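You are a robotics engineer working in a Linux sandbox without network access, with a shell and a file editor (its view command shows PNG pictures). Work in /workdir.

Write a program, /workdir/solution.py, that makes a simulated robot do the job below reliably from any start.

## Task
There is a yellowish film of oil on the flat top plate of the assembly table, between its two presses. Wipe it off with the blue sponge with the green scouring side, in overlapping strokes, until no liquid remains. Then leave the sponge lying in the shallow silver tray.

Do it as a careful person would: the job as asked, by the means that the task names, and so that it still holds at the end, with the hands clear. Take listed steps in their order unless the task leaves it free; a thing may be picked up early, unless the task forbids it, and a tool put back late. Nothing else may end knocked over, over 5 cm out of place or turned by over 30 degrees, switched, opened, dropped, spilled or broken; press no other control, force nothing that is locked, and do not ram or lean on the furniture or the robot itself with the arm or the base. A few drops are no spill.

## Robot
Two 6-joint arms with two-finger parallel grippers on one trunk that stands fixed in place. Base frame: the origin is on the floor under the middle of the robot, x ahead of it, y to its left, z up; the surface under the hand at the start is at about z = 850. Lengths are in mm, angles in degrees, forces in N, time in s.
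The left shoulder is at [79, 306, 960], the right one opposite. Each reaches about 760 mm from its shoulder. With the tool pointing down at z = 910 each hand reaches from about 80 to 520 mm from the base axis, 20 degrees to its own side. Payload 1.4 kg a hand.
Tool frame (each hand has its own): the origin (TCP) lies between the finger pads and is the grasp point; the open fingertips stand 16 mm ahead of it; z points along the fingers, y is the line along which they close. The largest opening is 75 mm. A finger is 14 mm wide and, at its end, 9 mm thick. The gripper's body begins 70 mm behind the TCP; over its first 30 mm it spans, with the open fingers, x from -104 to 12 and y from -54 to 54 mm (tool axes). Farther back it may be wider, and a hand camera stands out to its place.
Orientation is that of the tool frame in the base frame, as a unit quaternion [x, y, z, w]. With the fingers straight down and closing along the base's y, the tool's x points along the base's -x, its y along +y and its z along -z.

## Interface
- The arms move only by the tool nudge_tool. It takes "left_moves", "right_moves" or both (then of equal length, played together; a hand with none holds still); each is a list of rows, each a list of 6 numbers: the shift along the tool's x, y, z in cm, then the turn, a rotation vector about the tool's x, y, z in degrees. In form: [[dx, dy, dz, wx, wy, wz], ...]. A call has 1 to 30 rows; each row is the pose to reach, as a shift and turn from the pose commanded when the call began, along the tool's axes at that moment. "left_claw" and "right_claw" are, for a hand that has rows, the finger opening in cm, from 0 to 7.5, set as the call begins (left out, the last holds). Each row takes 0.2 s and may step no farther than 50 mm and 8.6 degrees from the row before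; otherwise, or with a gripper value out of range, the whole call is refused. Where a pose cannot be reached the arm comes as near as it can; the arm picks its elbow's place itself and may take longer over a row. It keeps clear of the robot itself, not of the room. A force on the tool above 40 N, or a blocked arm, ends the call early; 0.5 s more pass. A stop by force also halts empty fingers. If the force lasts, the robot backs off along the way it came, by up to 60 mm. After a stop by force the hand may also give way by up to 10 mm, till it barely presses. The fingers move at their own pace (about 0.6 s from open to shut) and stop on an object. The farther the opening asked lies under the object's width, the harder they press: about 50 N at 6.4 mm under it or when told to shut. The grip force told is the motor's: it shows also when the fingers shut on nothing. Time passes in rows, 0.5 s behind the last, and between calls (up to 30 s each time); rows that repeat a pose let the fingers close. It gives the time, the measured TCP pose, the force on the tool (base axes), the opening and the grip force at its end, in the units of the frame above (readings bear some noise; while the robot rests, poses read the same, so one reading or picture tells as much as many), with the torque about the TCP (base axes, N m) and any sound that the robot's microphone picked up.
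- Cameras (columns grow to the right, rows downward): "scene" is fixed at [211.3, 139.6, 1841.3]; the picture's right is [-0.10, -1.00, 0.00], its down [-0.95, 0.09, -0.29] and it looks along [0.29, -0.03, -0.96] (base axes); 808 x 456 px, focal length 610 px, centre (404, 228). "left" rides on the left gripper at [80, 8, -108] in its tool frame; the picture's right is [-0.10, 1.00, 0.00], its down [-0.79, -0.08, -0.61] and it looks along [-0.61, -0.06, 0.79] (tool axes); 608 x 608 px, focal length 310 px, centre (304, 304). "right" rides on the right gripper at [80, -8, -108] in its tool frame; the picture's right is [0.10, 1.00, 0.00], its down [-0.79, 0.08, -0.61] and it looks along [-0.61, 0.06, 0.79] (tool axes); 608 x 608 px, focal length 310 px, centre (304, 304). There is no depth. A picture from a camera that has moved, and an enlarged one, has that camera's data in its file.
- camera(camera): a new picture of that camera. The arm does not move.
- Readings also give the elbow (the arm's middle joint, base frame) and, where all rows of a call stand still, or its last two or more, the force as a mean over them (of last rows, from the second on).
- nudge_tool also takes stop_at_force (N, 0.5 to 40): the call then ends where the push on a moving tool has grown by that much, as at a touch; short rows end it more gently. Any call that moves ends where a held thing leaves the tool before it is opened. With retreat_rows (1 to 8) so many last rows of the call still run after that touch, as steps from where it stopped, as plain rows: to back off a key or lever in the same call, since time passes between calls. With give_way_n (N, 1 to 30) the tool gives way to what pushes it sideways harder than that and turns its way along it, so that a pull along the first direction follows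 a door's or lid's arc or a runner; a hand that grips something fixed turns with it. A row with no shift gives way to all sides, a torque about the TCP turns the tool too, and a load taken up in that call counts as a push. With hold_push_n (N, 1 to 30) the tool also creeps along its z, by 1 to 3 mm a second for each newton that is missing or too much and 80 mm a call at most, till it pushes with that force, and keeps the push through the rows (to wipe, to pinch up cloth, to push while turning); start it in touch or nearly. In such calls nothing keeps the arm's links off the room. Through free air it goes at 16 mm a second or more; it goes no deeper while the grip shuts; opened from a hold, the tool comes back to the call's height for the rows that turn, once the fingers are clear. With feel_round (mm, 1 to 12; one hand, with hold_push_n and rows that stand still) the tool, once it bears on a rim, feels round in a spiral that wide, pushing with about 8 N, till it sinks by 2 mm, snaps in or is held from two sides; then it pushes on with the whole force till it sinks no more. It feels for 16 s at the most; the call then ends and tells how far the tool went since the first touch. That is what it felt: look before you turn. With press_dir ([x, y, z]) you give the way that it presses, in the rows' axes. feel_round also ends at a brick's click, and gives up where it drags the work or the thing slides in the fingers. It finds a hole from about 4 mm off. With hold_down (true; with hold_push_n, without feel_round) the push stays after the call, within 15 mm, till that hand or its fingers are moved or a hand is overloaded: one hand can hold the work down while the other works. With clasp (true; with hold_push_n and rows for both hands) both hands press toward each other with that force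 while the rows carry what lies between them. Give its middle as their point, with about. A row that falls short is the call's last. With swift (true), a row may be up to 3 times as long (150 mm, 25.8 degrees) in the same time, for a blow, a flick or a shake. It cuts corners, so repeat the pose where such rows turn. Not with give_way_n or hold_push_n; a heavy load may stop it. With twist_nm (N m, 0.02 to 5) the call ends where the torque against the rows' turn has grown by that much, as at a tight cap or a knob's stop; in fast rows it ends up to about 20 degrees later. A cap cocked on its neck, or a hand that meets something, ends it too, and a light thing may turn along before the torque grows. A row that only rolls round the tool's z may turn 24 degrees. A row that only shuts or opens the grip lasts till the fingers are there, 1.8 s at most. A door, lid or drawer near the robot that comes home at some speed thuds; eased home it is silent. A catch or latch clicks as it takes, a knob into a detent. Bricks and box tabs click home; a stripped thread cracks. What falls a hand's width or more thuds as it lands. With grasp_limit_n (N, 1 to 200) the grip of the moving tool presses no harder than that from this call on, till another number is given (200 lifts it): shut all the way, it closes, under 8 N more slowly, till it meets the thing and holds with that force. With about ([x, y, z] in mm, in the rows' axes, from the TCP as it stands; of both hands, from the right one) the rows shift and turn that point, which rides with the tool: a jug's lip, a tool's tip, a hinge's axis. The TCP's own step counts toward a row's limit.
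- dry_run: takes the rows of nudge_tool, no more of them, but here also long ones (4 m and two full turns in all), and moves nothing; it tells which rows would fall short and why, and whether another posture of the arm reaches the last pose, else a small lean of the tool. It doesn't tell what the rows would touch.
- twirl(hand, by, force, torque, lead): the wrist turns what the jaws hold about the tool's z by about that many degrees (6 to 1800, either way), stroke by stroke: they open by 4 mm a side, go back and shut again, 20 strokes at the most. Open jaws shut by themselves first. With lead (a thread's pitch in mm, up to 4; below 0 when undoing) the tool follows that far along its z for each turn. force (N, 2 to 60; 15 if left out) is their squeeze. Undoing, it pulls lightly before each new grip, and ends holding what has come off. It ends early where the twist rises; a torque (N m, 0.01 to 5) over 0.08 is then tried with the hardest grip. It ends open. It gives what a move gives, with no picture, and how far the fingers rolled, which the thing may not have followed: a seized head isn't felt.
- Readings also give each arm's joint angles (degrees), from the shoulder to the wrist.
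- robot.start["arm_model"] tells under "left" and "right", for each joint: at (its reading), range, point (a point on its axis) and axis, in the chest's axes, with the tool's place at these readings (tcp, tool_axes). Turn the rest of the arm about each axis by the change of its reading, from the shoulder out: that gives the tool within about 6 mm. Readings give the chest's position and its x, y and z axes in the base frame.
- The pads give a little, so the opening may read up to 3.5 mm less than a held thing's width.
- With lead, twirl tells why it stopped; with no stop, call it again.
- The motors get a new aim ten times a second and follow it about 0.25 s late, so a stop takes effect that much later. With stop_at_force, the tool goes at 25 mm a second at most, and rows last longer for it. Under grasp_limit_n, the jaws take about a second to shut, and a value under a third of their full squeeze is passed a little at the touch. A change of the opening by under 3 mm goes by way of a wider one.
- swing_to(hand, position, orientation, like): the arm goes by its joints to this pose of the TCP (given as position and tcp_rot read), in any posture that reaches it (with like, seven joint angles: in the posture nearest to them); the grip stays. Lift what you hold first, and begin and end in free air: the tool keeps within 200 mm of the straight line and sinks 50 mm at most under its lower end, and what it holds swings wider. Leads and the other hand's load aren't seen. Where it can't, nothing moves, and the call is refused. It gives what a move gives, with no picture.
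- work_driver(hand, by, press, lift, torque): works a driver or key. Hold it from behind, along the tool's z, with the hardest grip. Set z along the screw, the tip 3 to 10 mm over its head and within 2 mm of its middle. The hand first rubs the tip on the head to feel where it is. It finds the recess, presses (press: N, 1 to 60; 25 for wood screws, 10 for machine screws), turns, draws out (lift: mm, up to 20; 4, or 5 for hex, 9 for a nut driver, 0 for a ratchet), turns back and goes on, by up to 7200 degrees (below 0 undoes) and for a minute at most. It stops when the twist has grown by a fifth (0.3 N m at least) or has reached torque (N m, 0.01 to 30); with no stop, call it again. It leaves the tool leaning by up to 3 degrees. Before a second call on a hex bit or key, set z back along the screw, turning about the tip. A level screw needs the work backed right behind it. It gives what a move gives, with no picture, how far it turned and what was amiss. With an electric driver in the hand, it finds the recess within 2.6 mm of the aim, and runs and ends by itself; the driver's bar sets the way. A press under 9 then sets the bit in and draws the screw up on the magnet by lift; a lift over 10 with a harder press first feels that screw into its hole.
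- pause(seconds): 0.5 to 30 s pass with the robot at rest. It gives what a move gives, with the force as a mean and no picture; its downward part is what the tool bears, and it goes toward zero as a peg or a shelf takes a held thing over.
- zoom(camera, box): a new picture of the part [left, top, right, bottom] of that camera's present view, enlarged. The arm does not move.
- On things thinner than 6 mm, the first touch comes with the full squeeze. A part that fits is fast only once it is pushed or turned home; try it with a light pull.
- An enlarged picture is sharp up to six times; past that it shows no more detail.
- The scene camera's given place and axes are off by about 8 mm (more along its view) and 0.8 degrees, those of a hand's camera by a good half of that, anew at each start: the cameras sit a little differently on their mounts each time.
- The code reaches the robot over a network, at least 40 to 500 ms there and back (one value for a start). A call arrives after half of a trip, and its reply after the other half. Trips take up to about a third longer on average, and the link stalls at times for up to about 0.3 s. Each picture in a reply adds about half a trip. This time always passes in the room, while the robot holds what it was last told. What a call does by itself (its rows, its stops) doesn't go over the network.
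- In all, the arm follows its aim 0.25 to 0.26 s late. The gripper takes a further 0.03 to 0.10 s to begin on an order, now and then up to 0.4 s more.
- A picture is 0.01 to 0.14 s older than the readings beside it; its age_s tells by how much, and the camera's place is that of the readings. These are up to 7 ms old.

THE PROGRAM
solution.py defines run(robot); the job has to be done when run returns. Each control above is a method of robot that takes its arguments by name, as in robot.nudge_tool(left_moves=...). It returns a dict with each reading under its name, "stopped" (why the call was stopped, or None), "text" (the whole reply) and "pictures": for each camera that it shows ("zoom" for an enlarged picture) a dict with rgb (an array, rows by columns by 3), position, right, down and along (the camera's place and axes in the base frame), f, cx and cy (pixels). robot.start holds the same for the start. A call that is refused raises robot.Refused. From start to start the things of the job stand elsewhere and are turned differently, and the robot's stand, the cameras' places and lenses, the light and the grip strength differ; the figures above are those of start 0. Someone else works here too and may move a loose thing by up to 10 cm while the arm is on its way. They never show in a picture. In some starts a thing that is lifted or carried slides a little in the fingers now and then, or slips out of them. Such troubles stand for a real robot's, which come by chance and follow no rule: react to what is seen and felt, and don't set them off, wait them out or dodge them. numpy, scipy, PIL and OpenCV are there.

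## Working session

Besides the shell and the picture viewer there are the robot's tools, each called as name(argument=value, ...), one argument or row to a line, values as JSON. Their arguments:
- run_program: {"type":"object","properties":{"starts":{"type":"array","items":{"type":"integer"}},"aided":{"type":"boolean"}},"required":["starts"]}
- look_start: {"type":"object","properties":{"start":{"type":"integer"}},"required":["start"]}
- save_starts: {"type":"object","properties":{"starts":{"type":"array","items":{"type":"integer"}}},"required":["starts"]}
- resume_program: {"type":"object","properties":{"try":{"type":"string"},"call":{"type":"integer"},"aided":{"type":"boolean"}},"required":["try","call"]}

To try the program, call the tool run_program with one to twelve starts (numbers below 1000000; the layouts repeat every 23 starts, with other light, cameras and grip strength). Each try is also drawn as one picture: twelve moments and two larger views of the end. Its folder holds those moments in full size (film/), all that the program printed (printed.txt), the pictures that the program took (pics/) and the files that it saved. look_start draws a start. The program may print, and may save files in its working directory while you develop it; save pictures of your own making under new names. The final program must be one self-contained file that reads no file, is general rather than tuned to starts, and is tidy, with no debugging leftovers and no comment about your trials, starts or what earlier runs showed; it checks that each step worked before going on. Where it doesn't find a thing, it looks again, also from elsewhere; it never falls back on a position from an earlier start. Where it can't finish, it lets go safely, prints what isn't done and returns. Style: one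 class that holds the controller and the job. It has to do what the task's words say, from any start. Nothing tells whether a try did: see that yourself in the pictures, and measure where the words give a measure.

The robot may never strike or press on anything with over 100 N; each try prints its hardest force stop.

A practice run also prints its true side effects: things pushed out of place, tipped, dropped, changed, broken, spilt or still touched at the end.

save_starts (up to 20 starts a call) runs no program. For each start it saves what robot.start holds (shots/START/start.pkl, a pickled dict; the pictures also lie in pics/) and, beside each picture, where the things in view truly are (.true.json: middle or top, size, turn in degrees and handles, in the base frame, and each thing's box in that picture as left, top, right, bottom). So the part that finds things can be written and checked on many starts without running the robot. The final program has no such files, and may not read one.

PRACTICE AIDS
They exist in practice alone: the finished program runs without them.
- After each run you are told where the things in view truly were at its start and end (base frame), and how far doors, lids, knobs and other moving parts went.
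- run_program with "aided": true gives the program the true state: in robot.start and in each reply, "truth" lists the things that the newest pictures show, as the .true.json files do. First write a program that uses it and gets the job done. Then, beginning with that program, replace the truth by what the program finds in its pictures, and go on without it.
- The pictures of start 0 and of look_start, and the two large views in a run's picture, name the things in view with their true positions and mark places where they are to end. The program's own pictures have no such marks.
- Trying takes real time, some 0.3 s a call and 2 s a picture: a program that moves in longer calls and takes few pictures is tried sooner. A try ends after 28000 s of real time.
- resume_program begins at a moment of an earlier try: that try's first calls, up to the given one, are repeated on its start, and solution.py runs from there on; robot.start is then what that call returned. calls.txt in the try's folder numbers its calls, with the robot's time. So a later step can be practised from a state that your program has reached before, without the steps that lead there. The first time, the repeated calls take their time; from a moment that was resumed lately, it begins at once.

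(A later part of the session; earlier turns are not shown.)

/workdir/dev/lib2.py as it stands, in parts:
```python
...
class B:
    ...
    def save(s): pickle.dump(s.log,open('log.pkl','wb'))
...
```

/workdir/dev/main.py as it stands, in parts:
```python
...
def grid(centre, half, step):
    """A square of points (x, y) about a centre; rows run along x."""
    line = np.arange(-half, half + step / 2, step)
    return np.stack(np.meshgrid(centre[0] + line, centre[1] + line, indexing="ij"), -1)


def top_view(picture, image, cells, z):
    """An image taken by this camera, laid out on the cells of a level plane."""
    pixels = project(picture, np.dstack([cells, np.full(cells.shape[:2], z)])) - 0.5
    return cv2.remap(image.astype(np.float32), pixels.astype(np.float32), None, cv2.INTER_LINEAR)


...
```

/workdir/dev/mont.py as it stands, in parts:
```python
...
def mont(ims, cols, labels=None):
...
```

run_program(
  starts=[477020,632410,890932,135706,793853,467393,170166,328431,262653,652413,799040,463679],
  aided=false,
)

```text
start 477020: the program ran to its end; ended at 187 s after 73 calls; force stops 0; side effects: none; picture: runs/036_start477020/film.png
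truly, at the start (base frame, mm): sponge middle [459.0, 102.0, 866.0]; weighing tray top [650.0, -79.0, 854.0], turned 88.0 degrees; weighing tray middle [650.0, -79.0, 858.0], turned 88.0 degrees; right press ram middle [778.0, -286.0, 948.0], slid to 0.0 (shut 0.0, open 50.0)
truly, at the end (base frame, mm): sponge middle [649.0, -43.0, 870.0]; weighing tray top [650.0, -79.0, 854.0], turned 88.0 degrees
truly, parts that move: right press ram slides from 0 (shut) to 50 (open) mm: 0 at the start, 0 to 0 on the way, 0 at the end; left press ram slides from 0 (shut) to 50 (open) mm: 0 at the start, 0 to 0 on the way, 0 at the end
The oil is wiped off.
The sponge lies in the tray.

start 632410: the program ran to its end; ended at 219 s after 86 calls; force stops 0; side effects: none; picture: runs/036_start632410/film.png
truly, at the start (base frame, mm): sponge middle [502.0, -33.0, 866.0]; weighing tray top [768.0, -217.0, 854.0], turned 97.0 degrees; weighing tray middle [768.0, -217.0, 858.0], turned 97.0 degrees; right press ram middle [778.0, -436.0, 948.0], slid to 0.0 (shut 0.0, open 50.0)
truly, at the end (base frame, mm): sponge middle [760.0, -197.0, 870.0]; weighing tray top [768.0, -217.0, 854.0], turned 97.0 degrees
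truly, parts that move: right press ram slides from 0 (shut) to 50 (open) mm: 0 at the start, 0 to 0 on the way, 0 at the end; left press ram slides from 0 (shut) to 50 (open) mm: 0 at the start, 0 to 0 on the way, 0 at the end
The oil is wiped off.
The sponge lies in the tray.

start 890932: the program ran to its end; ended at 232 s after 84 calls; force stops 0; side effects: none; picture: runs/036_start890932/film.png
truly, at the start (base frame, mm): sponge middle [466.0, 108.0, 866.0]; weighing tray top [666.0, -73.0, 854.0], turned -86.0 degrees; weighing tray middle [666.0, -73.0, 858.0], turned -86.0 degrees; right press ram middle [728.0, -286.0, 948.0], slid to 0.0 (shut 0.0, open 50.0); left press ram middle [745.0, 180.0, 950.0], slid to 0.0 (shut 0.0, open 50.0)
truly, at the end (base frame, mm): sponge middle [662.0, -54.0, 870.0]; weighing tray top [666.0, -73.0, 854.0], turned -86.0 degrees; left press ram middle [745.0, 180.0, 950.0], slid to 0.0 (shut 0.0, open 50.0); left closing rod middle [598.0, -617.0, 981.0], turned to -0.0 degrees (shut 0.0, open 80.0)
truly, parts that move: right press ram slides from 0 (shut) to 50 (open) mm: 0 at the start, 0 to 0 on the way, 0 at the end; left press ram slides from 0 (shut) to 50 (open) mm: 0 at the start, 0 to 0 on the way, 0 at the end; left closing rod turns from 0 (shut) to 80 (open) degrees: -0 at the start, -0 to -0 on the way, -0 at the end
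The oil is wiped off.
The sponge lies in the tray.

start 135706: the program ran to its end; ended at 218 s after 85 calls; force stops 0; side effects: none; picture: runs/036_start135706/film.png
truly, at the start (base frame, mm): sponge middle [514.0, 64.0, 866.0]; weighing tray top [716.0, -147.0, 854.0], turned -87.0 degrees; weighing tray middle [716.0, -147.0, 858.0], turned -87.0 degrees; right press ram middle [778.0, -336.0, 948.0], slid to 0.0 (shut 0.0, open 50.0)
truly, at the end (base frame, mm): sponge middle [716.0, -161.0, 870.0]; weighing tray top [716.0, -147.0, 854.0], turned -87.0 degrees
truly, parts that move: right press ram slides from 0 (shut) to 50 (open) mm: 0 at the start, 0 to 0 on the way, 0 at the end; left press ram slides from 0 (shut) to 50 (open) mm: 0 at the start, 0 to 0 on the way, 0 at the end
The oil is wiped off.
The sponge lies in the tray.

start 793853: the program ran to its end; ended at 196 s after 80 calls; force stops 0; side effects: none; picture: runs/036_start793853/film.png
truly, at the start (base frame, mm): sponge middle [457.0, 3.0, 866.0]; weighing tray top [726.0, -138.0, 854.0], turned -64.0 degrees; weighing tray middle [726.0, -138.0, 858.0], turned -64.0 degrees; right press ram middle [728.0, -386.0, 948.0], slid to 0.0 (shut 0.0, open 50.0)
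truly, at the end (base frame, mm): sponge middle [723.0, -132.0, 870.0]; weighing tray top [726.0, -138.0, 854.0], turned -64.0 degrees
truly, parts that move: right press ram slides from 0 (shut) to 50 (open) mm: 0 at the start, 0 to 0 on the way, 0 at the end; left press ram slides from 0 (shut) to 50 (open) mm: 0 at the start, 0 to 0 on the way, 0 at the end
The oil is wiped off.
The sponge lies in the tray.

start 467393: the program ran to its end; ended at 250 s after 87 calls; force stops 0; side effects: none; picture: runs/036_start467393/film.png
truly, at the start (base frame, mm): sponge middle [543.0, 105.0, 866.0]; weighing tray top [701.0, -157.0, 854.0], turned -128.0 degrees; weighing tray middle [701.0, -157.0, 858.0], turned -128.0 degrees
truly, at the end (base frame, mm): sponge middle [722.0, -121.0, 870.0]; weighing tray top [701.0, -157.0, 854.0], turned -128.0 degrees
truly, parts that move: right press ram slides from 0 (shut) to 50 (open) mm: 0 at the start, 0 to 0 on the way, 0 at the end; left press ram slides from 0 (shut) to 50 (open) mm: 0 at the start, 0 to 0 on the way, 0 at the end
The oil is wiped off.
The sponge lies in the tray.

start 170166: the program ran to its end; ended at 257 s after 102 calls; force stops 0; side effects: none; picture: runs/036_start170166/film.png
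truly, at the start (base frame, mm): sponge middle [566.0, 61.0, 866.0]; weighing tray top [676.0, -123.0, 854.0], turned 37.0 degrees; weighing tray middle [676.0, -123.0, 858.0], turned 37.0 degrees; right press ram middle [778.0, -286.0, 948.0], slid to 0.0 (shut 0.0, open 50.0)
truly, at the end (base frame, mm): sponge middle [706.0, -95.0, 870.0]; weighing tray top [676.0, -123.0, 854.0], turned 37.0 degrees
truly, parts that move: right press ram slides from 0 (shut) to 50 (open) mm: 0 at the start, 0 to 0 on the way, 0 at the end; left press ram slides from 0 (shut) to 50 (open) mm: 0 at the start, 0 to 0 on the way, 0 at the end
The oil is wiped off.
The sponge lies in the tray.

start 328431: the program ran to its end; ended at 279 s after 99 calls; force stops 0; side effects: none; picture: runs/036_start328431/film.png
truly, at the start (base frame, mm): sponge middle [513.0, 140.0, 866.0]; weighing tray top [721.0, 137.0, 854.0], turned 9.0 degrees; weighing tray middle [721.0, 137.0, 858.0], turned 9.0 degrees
truly, at the end (base frame, mm): sponge middle [678.0, 128.0, 870.0]; weighing tray top [721.0, 137.0, 854.0], turned 9.0 degrees
truly, parts that move: left press ram slides from 0 (shut) to 50 (open) mm: 0 at the start, 0 to 0 on the way, 0 at the end; right press ram slides from 0 (shut) to 50 (open) mm: 0 at the start, 0 to 0 on the way, 0 at the end
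The oil is wiped off.
The sponge lies in the tray.

start 262653: the program ran to its end; ended at 259 s after 96 calls; force stops 0; side effects: none; picture: runs/036_start262653/film.png
truly, at the start (base frame, mm): sponge middle [467.0, 151.0, 866.0]; weighing tray top [712.0, 22.0, 854.0], turned 151.0 degrees; left closing rod middle [648.0, -567.0, 981.0], turned to -0.0 degrees (shut 0.0, open 80.0)
truly, at the end (base frame, mm): sponge middle [675.0, 49.0, 870.0]; weighing tray top [712.0, 22.0, 854.0], turned 151.0 degrees
truly, parts that move: left closing rod turns from 0 (shut) to 80 (open) degrees: -0 at the start, -0 to -0 on the way, -0 at the end; left press ram slides from 0 (shut) to 50 (open) mm: 0 at the start, 0 to 0 on the way, 0 at the end; right press ram slides from 0 (shut) to 50 (open) mm: 0 at the start, 0 to 0 on the way, 0 at the end
The oil is wiped off.
The sponge lies in the tray.

start 652413: the program ran to its end; ended at 222 s after 84 calls; force stops 0; side effects: none; picture: runs/036_start652413/film.png
truly, at the start (base frame, mm): sponge middle [559.0, 23.0, 866.0]; weighing tray top [748.0, -134.0, 854.0], turned -162.0 degrees
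truly, at the end (base frame, mm): sponge middle [702.0, -147.0, 870.0]; weighing tray top [748.0, -134.0, 854.0], turned -162.0 degrees
truly, parts that move: left press ram slides from 0 (shut) to 50 (open) mm: 0 at the start, 0 to 0 on the way, 0 at the end; right press ram slides from 0 (shut) to 50 (open) mm: 0 at the start, 0 to 0 on the way, 0 at the end
The oil is wiped off.
The sponge lies in the tray.

start 799040: the program ran to its end; ended at 268 s after 93 calls; force stops 0; side effects: none; picture: runs/036_start799040/film.png
truly, at the start (base frame, mm): sponge middle [452.0, 182.0, 866.0]; weighing tray top [678.0, 0.0, 854.0], turned 172.0 degrees; left closing rod middle [598.0, -517.0, 981.0], turned to -0.0 degrees (shut 0.0, open 80.0)
truly, at the end (base frame, mm): sponge middle [640.0, 11.0, 870.0]; weighing tray top [678.0, 0.0, 854.0], turned 172.0 degrees; left closing rod middle [598.0, -517.0, 981.0], turned to -0.0 degrees (shut 0.0, open 80.0)
truly, parts that move: left closing rod turns from 0 (shut) to 80 (open) degrees: -0 at the start, -0 to -0 on the way, -0 at the end; right press ram slides from 0 (shut) to 50 (open) mm: 0 at the start, 0 to 0 on the way, 0 at the end; left press ram slides from 0 (shut) to 50 (open) mm: 0 at the start, 0 to 0 on the way, 0 at the end
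The oil is wiped off.
The sponge lies in the tray.

start 463679: the program ran to its end; ended at 208 s after 81 calls; force stops 0; side effects: none; picture: runs/036_start463679/film.png
truly, at the start (base frame, mm): sponge middle [494.0, 132.0, 866.0]; weighing tray top [707.0, 74.0, 854.0], turned -103.0 degrees
truly, at the end (base frame, mm): sponge middle [692.0, 30.0, 870.0]; weighing tray top [704.0, 76.0, 854.0], turned -104.0 degrees
truly, parts that move: left press ram slides from 0 (shut) to 50 (open) mm: 0 at the start, 0 to 0 on the way, 0 at the end; right press ram slides from 0 (shut) to 50 (open) mm: 0 at the start, 0 to 0 on the way, 0 at the end
The oil is wiped off.
The sponge lies in the tray.
```

```bash
cd /workdir/runs; ls 036_start477020 036_start477020/pics 036_start477020/film | head -120; cat 036_start477020/calls.txt | tail -8 | cut -c1-200
```

```text
036_start477020:
calls.txt
film
film.png
pics
printed.txt
solution.py

036_start477020/film:
00_0s.png
01_21s.png
02_23s.png
03_43s.png
04_50s.png
05_65s.png
06_87s.png
07_110s.png
08_130s.png
09_149s.png
10_184s.png
11_187s.png

036_start477020/pics:
000_left.json
000_left.png
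000_right.json
000_right.png
000_scene.json
000_scene.png
001_scene.json
001_scene.png
008_scene.json
008_scene.png
009_zoom.json
009_zoom.png
010_scene.json
010_scene.png
011_zoom.json
011_zoom.png
012_scene.json
012_scene.png
018_right.json
018_right.png
024_scene.json
024_scene.png
025_zoom.json
025_zoom.png
026_scene.json
026_scene.png
027_zoom.json
027_zoom.png
028_scene.json
028_scene.png
029_zoom.json
029_zoom.png
035_right.json
035_right.png
043_right.json
043_right.png
048_right.json
048_right.png
049_scene.json
049_scene.png
064_right.json
064_right.png
066_zoom.json
066_zoom.png
067_scene.json
067_scene.png
068_zoom.json
068_zoom.png
074_right.json
074_right.png
075_scene.json
075_scene.png
090_scene.json
090_scene.png
091_zoom.json
091_zoom.png
092_scene.json
092_scene.png
093_zoom.json
093_zoom.png
094_zoom.json
094_zoom.png
66 177.9 s nudge_tool
67 184.3 s nudge_tool
68 185.1 s swing_to
69 185.3 s camera
70 185.6 s zoom
71 186.0 s camera
72 186.4 s zoom
73 186.8 s zoom
```

View /workdir/runs/036_start170166/film.png

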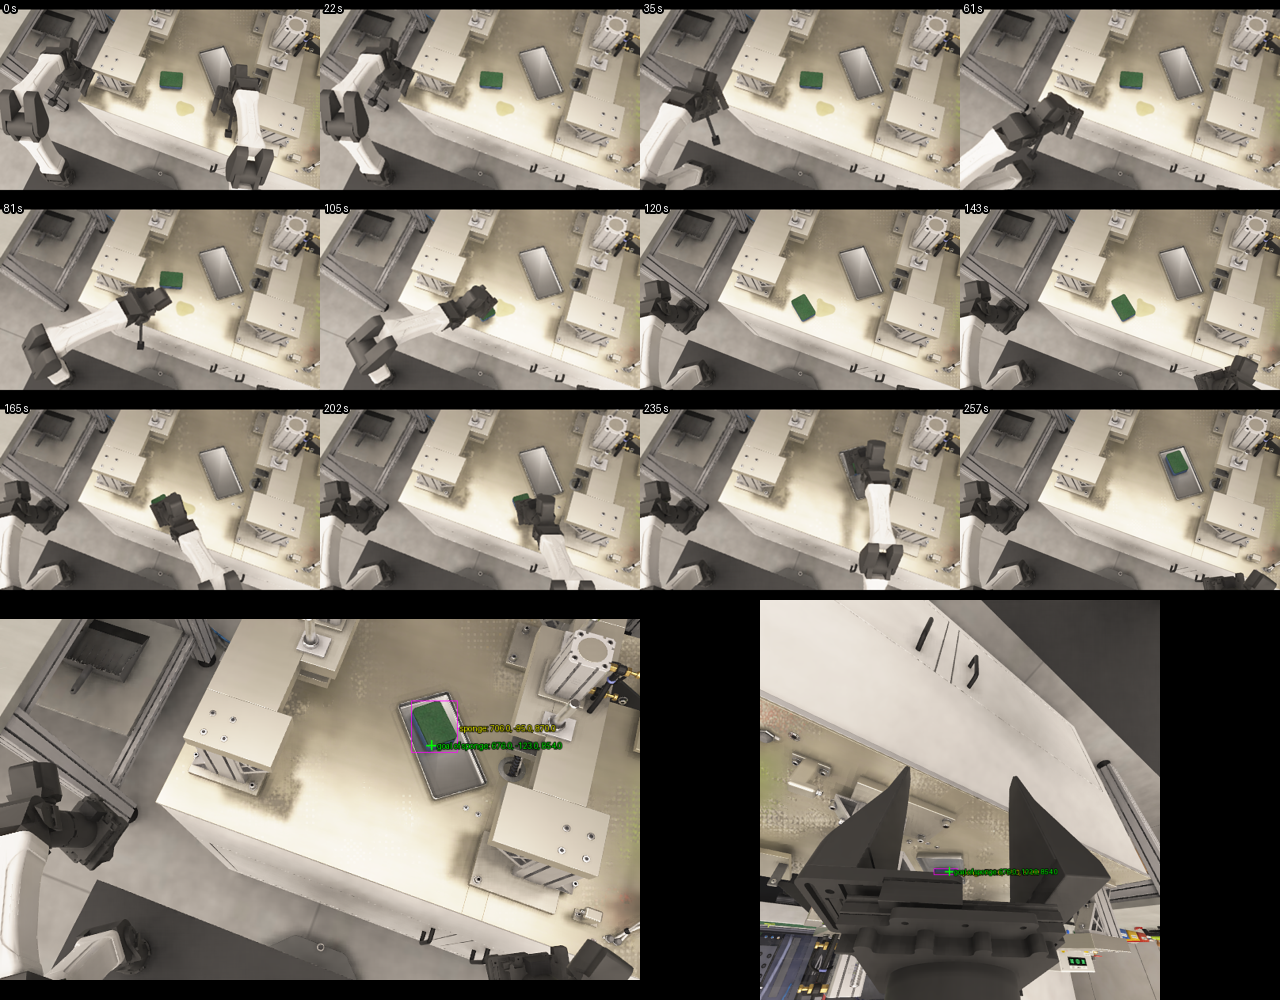

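```bash
cd /workdir/dev; cat > v6.py <<'EOF'
import sys,glob,geo; from v2 import *
ims=[];lab=[]
for d in sorted(glob.glob(f'/workdir/runs/{sys.argv[1]}_*')):
    s=int(d.split('start')[1]); c=geo.off(s)[:2]+[471,-30]
    Z=sorted(glob.glob(d+'/pics/*_zoom.png')); S=sorted(glob.glob(d+'/pics/*_scene.png'))
    before=geo.pic(S[2]); after=geo.pic(Z[-1]); tray=geo.pic(Z[-3]); cells=grid(c,110,1)
    tv=lambda p,cells,z: top_view(p,p['rgb'],cells,z)[::-1,::-1].astype(np.uint8).copy()
    v=tv(after,cells,850)
    ims+=[tv(before,cells,850),v,enh(v)[0],tv(tray,grid(geo.TRAY[s%23],132,1.2),866)]; lab+=[str(s),'after','yellowness','tray']
mont(ims,8,lab).save('a.png')
EOF
python3 v6.py 036
```

```text
(no output)
```

View /workdir/dev/a.png

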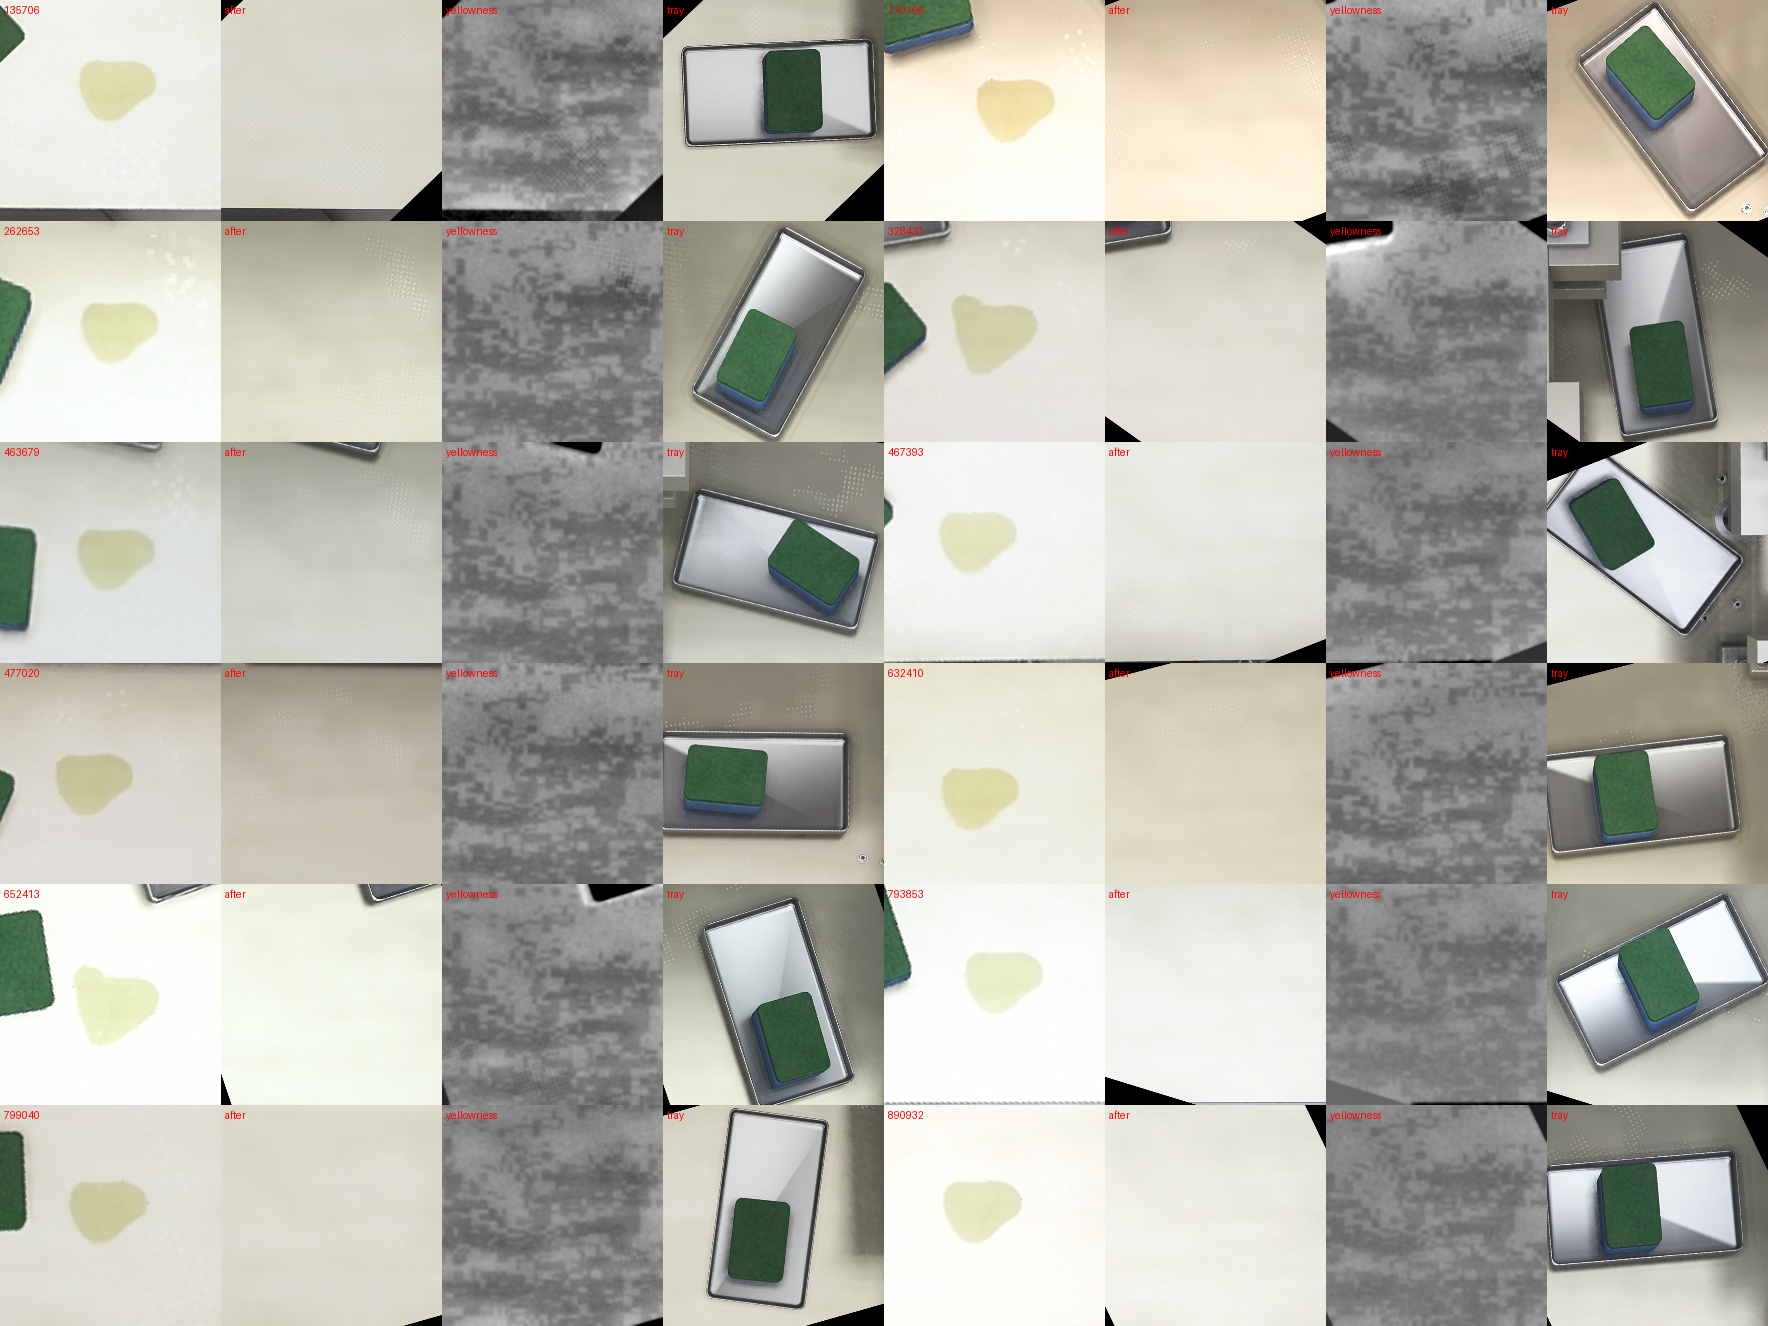

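run_program(
  starts=[665920,911608,245691,957106,467829,111768,418682,707219,513285,366455,679027,332576],
  aided=false,
)

```text
start 665920: the program ran to its end; ended at 175 s after 72 calls; force stops 0; side effects: none; picture: runs/037_start665920/film.png
truly, at the start (base frame, mm): sponge middle [454.0, 110.0, 866.0]; weighing tray top [658.0, -46.0, 854.0], turned -131.0 degrees; weighing tray middle [658.0, -46.0, 858.0], turned -131.0 degrees; right press ram middle [728.0, -286.0, 948.0], slid to 0.0 (shut 0.0, open 50.0); left press ram middle [745.0, 180.0, 950.0], slid to 0.0 (shut 0.0, open 50.0)
truly, at the end (base frame, mm): sponge middle [636.0, -63.0, 870.0]; weighing tray top [658.0, -46.0, 854.0], turned -131.0 degrees; left press ram middle [745.0, 180.0, 950.0], slid to 0.0 (shut 0.0, open 50.0); left closing rod middle [598.0, -617.0, 981.0], turned to -0.0 degrees (shut 0.0, open 80.0)
truly, parts that move: right press ram slides from 0 (shut) to 50 (open) mm: 0 at the start, 0 to 0 on the way, 0 at the end; left press ram slides from 0 (shut) to 50 (open) mm: 0 at the start, 0 to 0 on the way, 0 at the end; left closing rod turns from 0 (shut) to 80 (open) degrees: -0 at the start, -0 to -0 on the way, -0 at the end
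The oil is wiped off.
The sponge lies in the tray.

start 911608: the program ran to its end; ended at 249 s after 87 calls; force stops 0; side effects: none; picture: runs/037_start911608/film.png
truly, at the start (base frame, mm): sponge middle [495.0, 147.0, 866.0]; weighing tray top [597.0, -77.0, 854.0], turned 89.0 degrees; weighing tray middle [597.0, -77.0, 858.0], turned 89.0 degrees
truly, at the end (base frame, mm): sponge middle [600.0, -25.0, 870.0]; weighing tray top [599.0, -76.0, 854.0], turned 88.0 degrees
truly, parts that move: right press ram slides from 0 (shut) to 50 (open) mm: 0 at the start, 0 to 0 on the way, 0 at the end; left press ram slides from 0 (shut) to 50 (open) mm: 0 at the start, 0 to 0 on the way, 0 at the end
The oil is wiped off.
The sponge lies in the tray.

start 245691: the program ran to its end; ended at 218 s after 78 calls; force stops 0; side effects: none; picture: runs/037_start245691/film.png
truly, at the start (base frame, mm): sponge middle [442.0, -15.0, 866.0]; weighing tray top [716.0, -63.0, 854.0], turned 8.0 degrees; weighing tray middle [716.0, -63.0, 858.0], turned 8.0 degrees; right press ram middle [728.0, -386.0, 948.0], slid to 0.0 (shut 0.0, open 50.0)
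truly, at the end (base frame, mm): sponge middle [674.0, -68.0, 870.0]; weighing tray top [716.0, -63.0, 854.0], turned 7.0 degrees
truly, parts that move: right press ram slides from 0 (shut) to 50 (open) mm: 0 at the start, 0 to 0 on the way, 0 at the end; left press ram slides from 0 (shut) to 50 (open) mm: 0 at the start, 0 to 0 on the way, 0 at the end
The oil is wiped off.
The sponge lies in the tray.

start 957106: the program ran to its end; ended at 173 s after 72 calls; force stops 0; side effects: none; picture: runs/037_start957106/film.png
truly, at the start (base frame, mm): sponge middle [437.0, 88.0, 866.0]; weighing tray top [651.0, -141.0, 854.0], turned -86.0 degrees; weighing tray middle [651.0, -141.0, 858.0], turned -86.0 degrees
truly, at the end (base frame, mm): sponge middle [647.0, -108.0, 870.0]; weighing tray top [651.0, -141.0, 854.0], turned -86.0 degrees
truly, parts that move: left press ram slides from 0 (shut) to 50 (open) mm: 0 at the start, 0 to 0 on the way, 0 at the end; right press ram slides from 0 (shut) to 50 (open) mm: 0 at the start, 0 to 0 on the way, 0 at the end
The oil is wiped off.
The sponge lies in the tray.

start 467829: the program ran to its end; ended at 179 s after 65 calls; force stops 0; side effects: none; picture: runs/037_start467829/film.png
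truly, at the start (base frame, mm): sponge middle [350.0, 110.0, 866.0]; weighing tray top [624.0, -132.0, 854.0], turned 97.0 degrees; weighing tray middle [624.0, -132.0, 858.0], turned 97.0 degrees; right press ram middle [728.0, -286.0, 948.0], slid to 0.0 (shut 0.0, open 50.0); left press ram middle [745.0, 180.0, 950.0], slid to 0.0 (shut 0.0, open 50.0)
truly, at the end (base frame, mm): sponge middle [623.0, -106.0, 870.0]; weighing tray top [624.0, -132.0, 854.0], turned 97.0 degrees; left press ram middle [745.0, 180.0, 950.0], slid to 0.0 (shut 0.0, open 50.0)
truly, parts that move: right press ram slides from 0 (shut) to 50 (open) mm: 0 at the start, 0 to 0 on the way, 0 at the end; left press ram slides from 0 (shut) to 50 (open) mm: 0 at the start, 0 to 0 on the way, 0 at the end
The oil is wiped off.
The sponge lies in the tray.

start 111768: the program ran to its end; ended at 231 s after 77 calls; force stops 0; side effects: none; picture: runs/037_start111768/film.png
truly, at the start (base frame, mm): sponge middle [588.0, 31.0, 866.0]; weighing tray top [759.0, -186.0, 855.0], turned -109.0 degrees
truly, at the end (base frame, mm): sponge middle [752.0, -205.0, 871.0]; weighing tray top [759.0, -186.0, 855.0], turned -109.0 degrees
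truly, parts that move: left press ram slides from 0 (shut) to 50 (open) mm: 0 at the start, 0 to 0 on the way, 0 at the end; right press ram slides from 0 (shut) to 50 (open) mm: 0 at the start, 0 to 0 on the way, 0 at the end
The oil is wiped off.
The sponge lies in the tray.

start 418682: the program ran to its end; ended at 247 s after 88 calls; force stops 0; side effects: none; picture: runs/037_start418682/film.png
truly, at the start (base frame, mm): sponge middle [341.0, 118.0, 866.0]; weighing tray top [675.0, -93.0, 854.0], turned -122.0 degrees; weighing tray middle [675.0, -93.0, 858.0], turned -122.0 degrees; right press ram middle [728.0, -286.0, 948.0], slid to 0.0 (shut 0.0, open 50.0); left press ram middle [745.0, 180.0, 950.0], slid to 0.0 (shut 0.0, open 50.0)
truly, at the end (base frame, mm): sponge middle [670.0, -98.0, 870.0]; weighing tray top [675.0, -93.0, 854.0], turned -122.0 degrees; left press ram middle [745.0, 180.0, 950.0], slid to 0.0 (shut 0.0, open 50.0)
truly, parts that move: right press ram slides from 0 (shut) to 50 (open) mm: 0 at the start, 0 to 0 on the way, 0 at the end; left press ram slides from 0 (shut) to 50 (open) mm: 0 at the start, 0 to 0 on the way, 0 at the end
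The oil is wiped off.
The sponge lies in the tray.

start 707219: the program ran to its end; ended at 233 s after 94 calls; force stops 0; side effects: none; picture: runs/037_start707219/film.png
truly, at the start (base frame, mm): sponge middle [536.0, 57.0, 866.0]; weighing tray top [696.0, 27.0, 854.0], turned -105.0 degrees; weighing tray middle [696.0, 27.0, 858.0], turned -105.0 degrees; right press ram middle [778.0, -336.0, 948.0], slid to 0.0 (shut 0.0, open 50.0)
truly, at the end (base frame, mm): sponge middle [681.0, -7.0, 870.0]; weighing tray top [696.0, 27.0, 854.0], turned -105.0 degrees
truly, parts that move: right press ram slides from 0 (shut) to 50 (open) mm: 0 at the start, 0 to 0 on the way, 0 at the end; left press ram slides from 0 (shut) to 50 (open) mm: 0 at the start, 0 to 0 on the way, 0 at the end
The oil is wiped off.
The sponge lies in the tray.

start 513285: the program ran to its end; ended at 224 s after 81 calls; force stops 0; side effects: none; picture: runs/037_start513285/film.png
truly, at the start (base frame, mm): sponge middle [501.0, 54.0, 866.0]; weighing tray top [701.0, 45.0, 854.0], turned 147.0 degrees; right press ram middle [778.0, -336.0, 948.0], slid to 0.0 (shut 0.0, open 50.0); weighing tray middle [701.0, 45.0, 858.0], turned 147.0 degrees
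truly, at the end (base frame, mm): sponge middle [646.0, 83.0, 870.0]; weighing tray top [701.0, 45.0, 854.0], turned 147.0 degrees
truly, parts that move: right press ram slides from 0 (shut) to 50 (open) mm: 0 at the start, 0 to 0 on the way, 0 at the end; left press ram slides from 0 (shut) to 50 (open) mm: 0 at the start, 0 to 0 on the way, 0 at the end
The oil is wiped off.
The sponge lies in the tray.

start 366455: the program ran to its end; ended at 263 s after 93 calls; force stops 0; side effects: none; picture: runs/037_start366455/film.png
truly, at the start (base frame, mm): sponge middle [457.0, 100.0, 866.0]; weighing tray top [654.0, -48.0, 854.0], turned -47.0 degrees; weighing tray middle [654.0, -48.0, 858.0], turned -47.0 degrees; right press ram middle [778.0, -286.0, 948.0], slid to 0.0 (shut 0.0, open 50.0)
truly, at the end (base frame, mm): sponge middle [636.0, -32.0, 870.0]; weighing tray top [654.0, -48.0, 854.0], turned -47.0 degrees
truly, parts that move: right press ram slides from 0 (shut) to 50 (open) mm: 0 at the start, 0 to 0 on the way, 0 at the end; left press ram slides from 0 (shut) to 50 (open) mm: 0 at the start, 0 to 0 on the way, 0 at the end
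The oil is wiped off.
The sponge lies in the tray.

start 679027: the program ran to its end; ended at 202 s after 79 calls; force stops 0; side effects: none; picture: runs/037_start679027/film.png
truly, at the start (base frame, mm): sponge middle [465.0, 70.0, 866.0]; weighing tray top [759.0, -167.0, 854.0], turned -59.0 degrees; weighing tray middle [759.0, -167.0, 858.0], turned -59.0 degrees; right press ram middle [778.0, -336.0, 948.0], slid to 0.0 (shut 0.0, open 50.0)
truly, at the end (base frame, mm): sponge middle [723.0, -113.0, 870.0]; weighing tray top [759.0, -167.0, 854.0], turned -59.0 degrees
truly, parts that move: right press ram slides from 0 (shut) to 50 (open) mm: 0 at the start, 0 to 0 on the way, 0 at the end; left press ram slides from 0 (shut) to 50 (open) mm: 0 at the start, 0 to 0 on the way, 0 at the end
The oil is wiped off.
The sponge lies in the tray.

start 332576: the program ran to its end; ended at 244 s after 83 calls; force stops 0; side effects: none; picture: runs/037_start332576/film.png
truly, at the start (base frame, mm): sponge middle [457.0, 100.0, 866.0]; weighing tray top [654.0, -48.0, 854.0], turned -47.0 degrees; weighing tray middle [654.0, -48.0, 858.0], turned -47.0 degrees; right press ram middle [778.0, -286.0, 948.0], slid to 0.0 (shut 0.0, open 50.0)
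truly, at the end (base frame, mm): sponge middle [653.0, -48.0, 870.0]; weighing tray top [654.0, -48.0, 854.0], turned -47.0 degrees
truly, parts that move: right press ram slides from 0 (shut) to 50 (open) mm: 0 at the start, 0 to 0 on the way, 0 at the end; left press ram slides from 0 (shut) to 50 (open) mm: 0 at the start, 0 to 0 on the way, 0 at the end
The oil is wiped off.
The sponge lies in the tray.
```

```bash
cd /workdir/dev; python3 v6.py 037; md5sum ../solution.py ../runs/036_start477020/solution.py ../runs/037_start332576/solution.py; cat ../runs/03[67]_*/printed.txt | sort | uniq -c; grep -il -E 'thud|sound' ../runs/03[67]_*/calls.txt
```

```text
802f34f51fa6742b9d2ecc1730b39434  ../solution.py
802f34f51fa6742b9d2ecc1730b39434  ../runs/036_start477020/solution.py
802f34f51fa6742b9d2ecc1730b39434  ../runs/037_start332576/solution.py
     24 The oil is wiped off.
     24 The sponge lies in the tray.
```

View /workdir/dev/a.png

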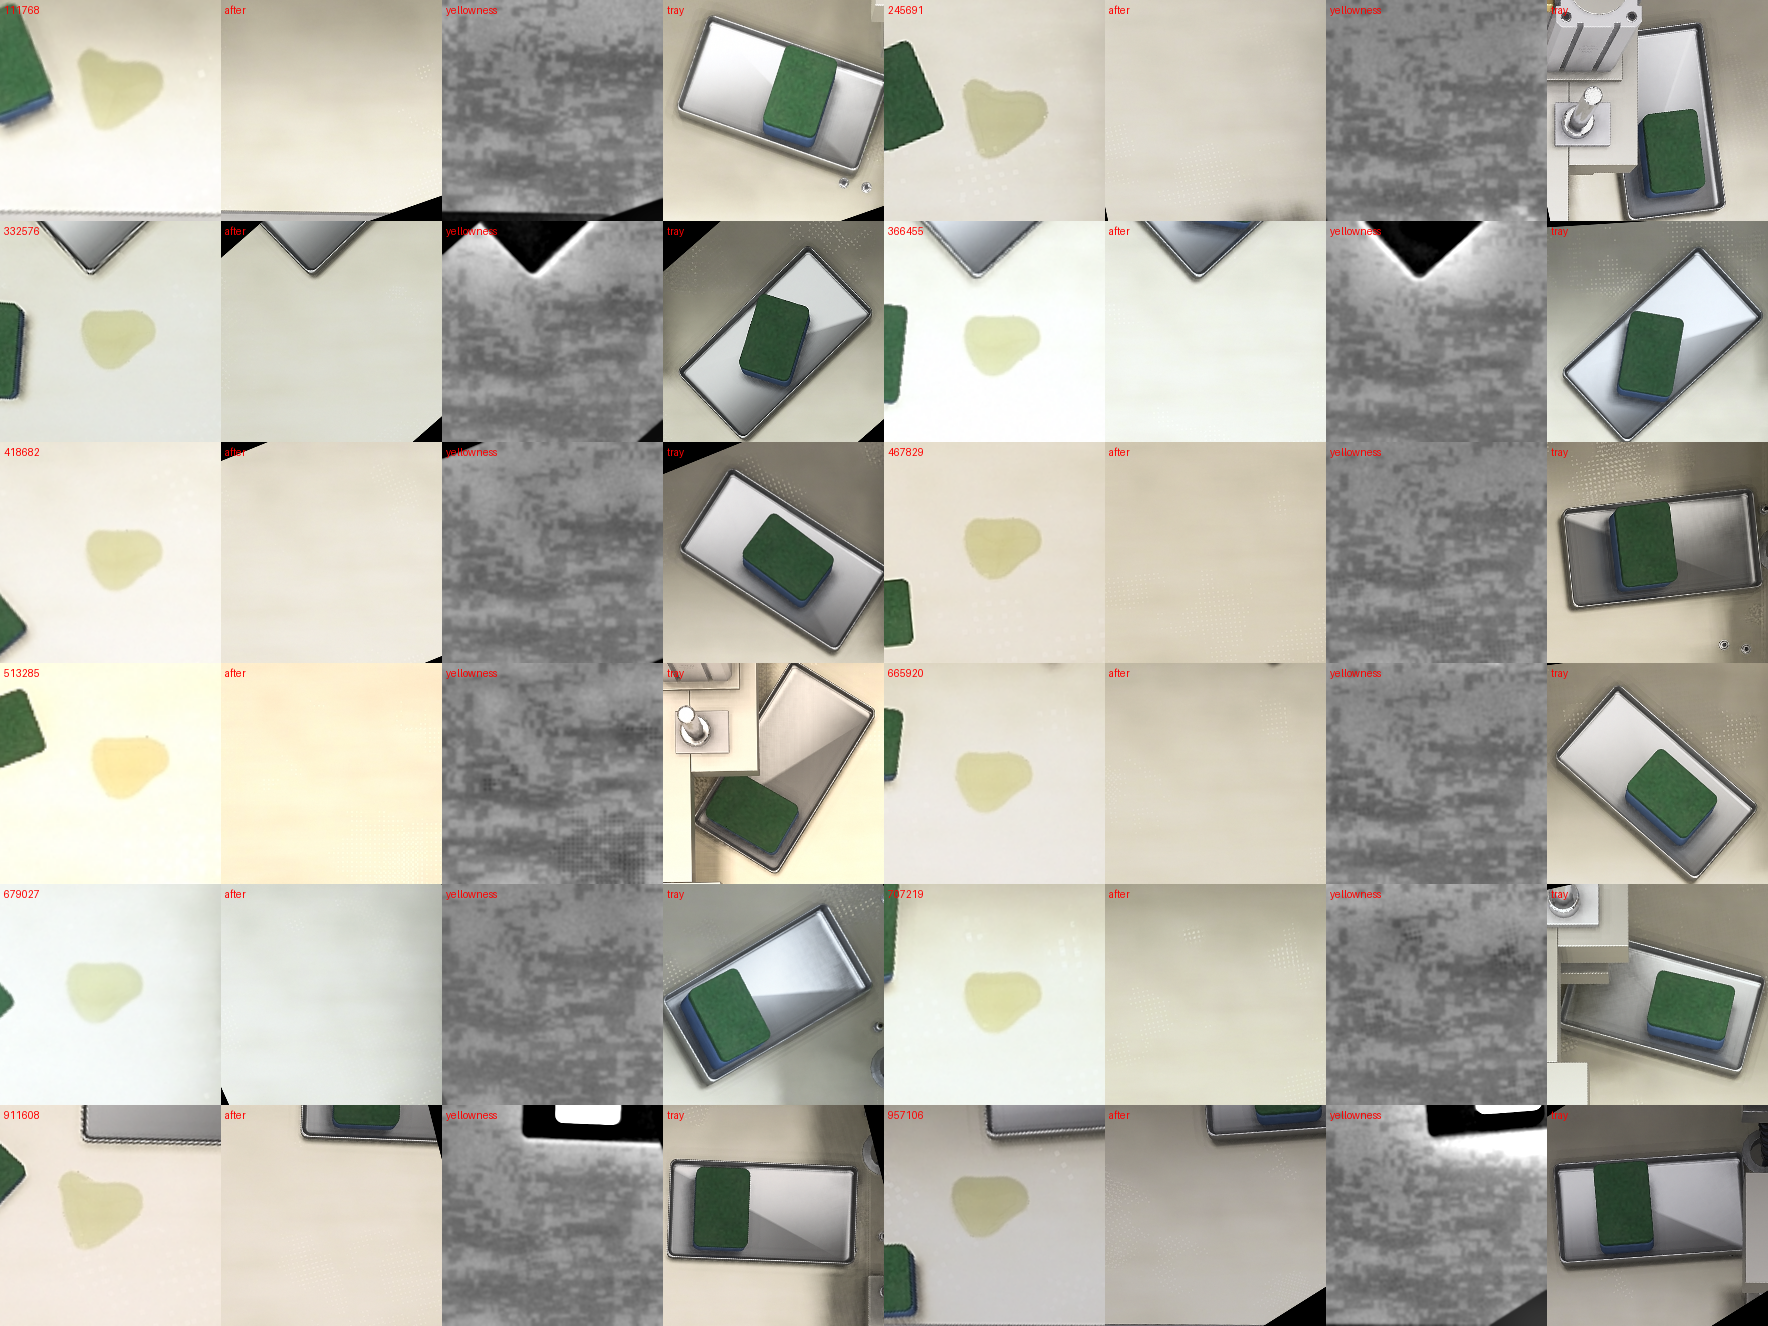

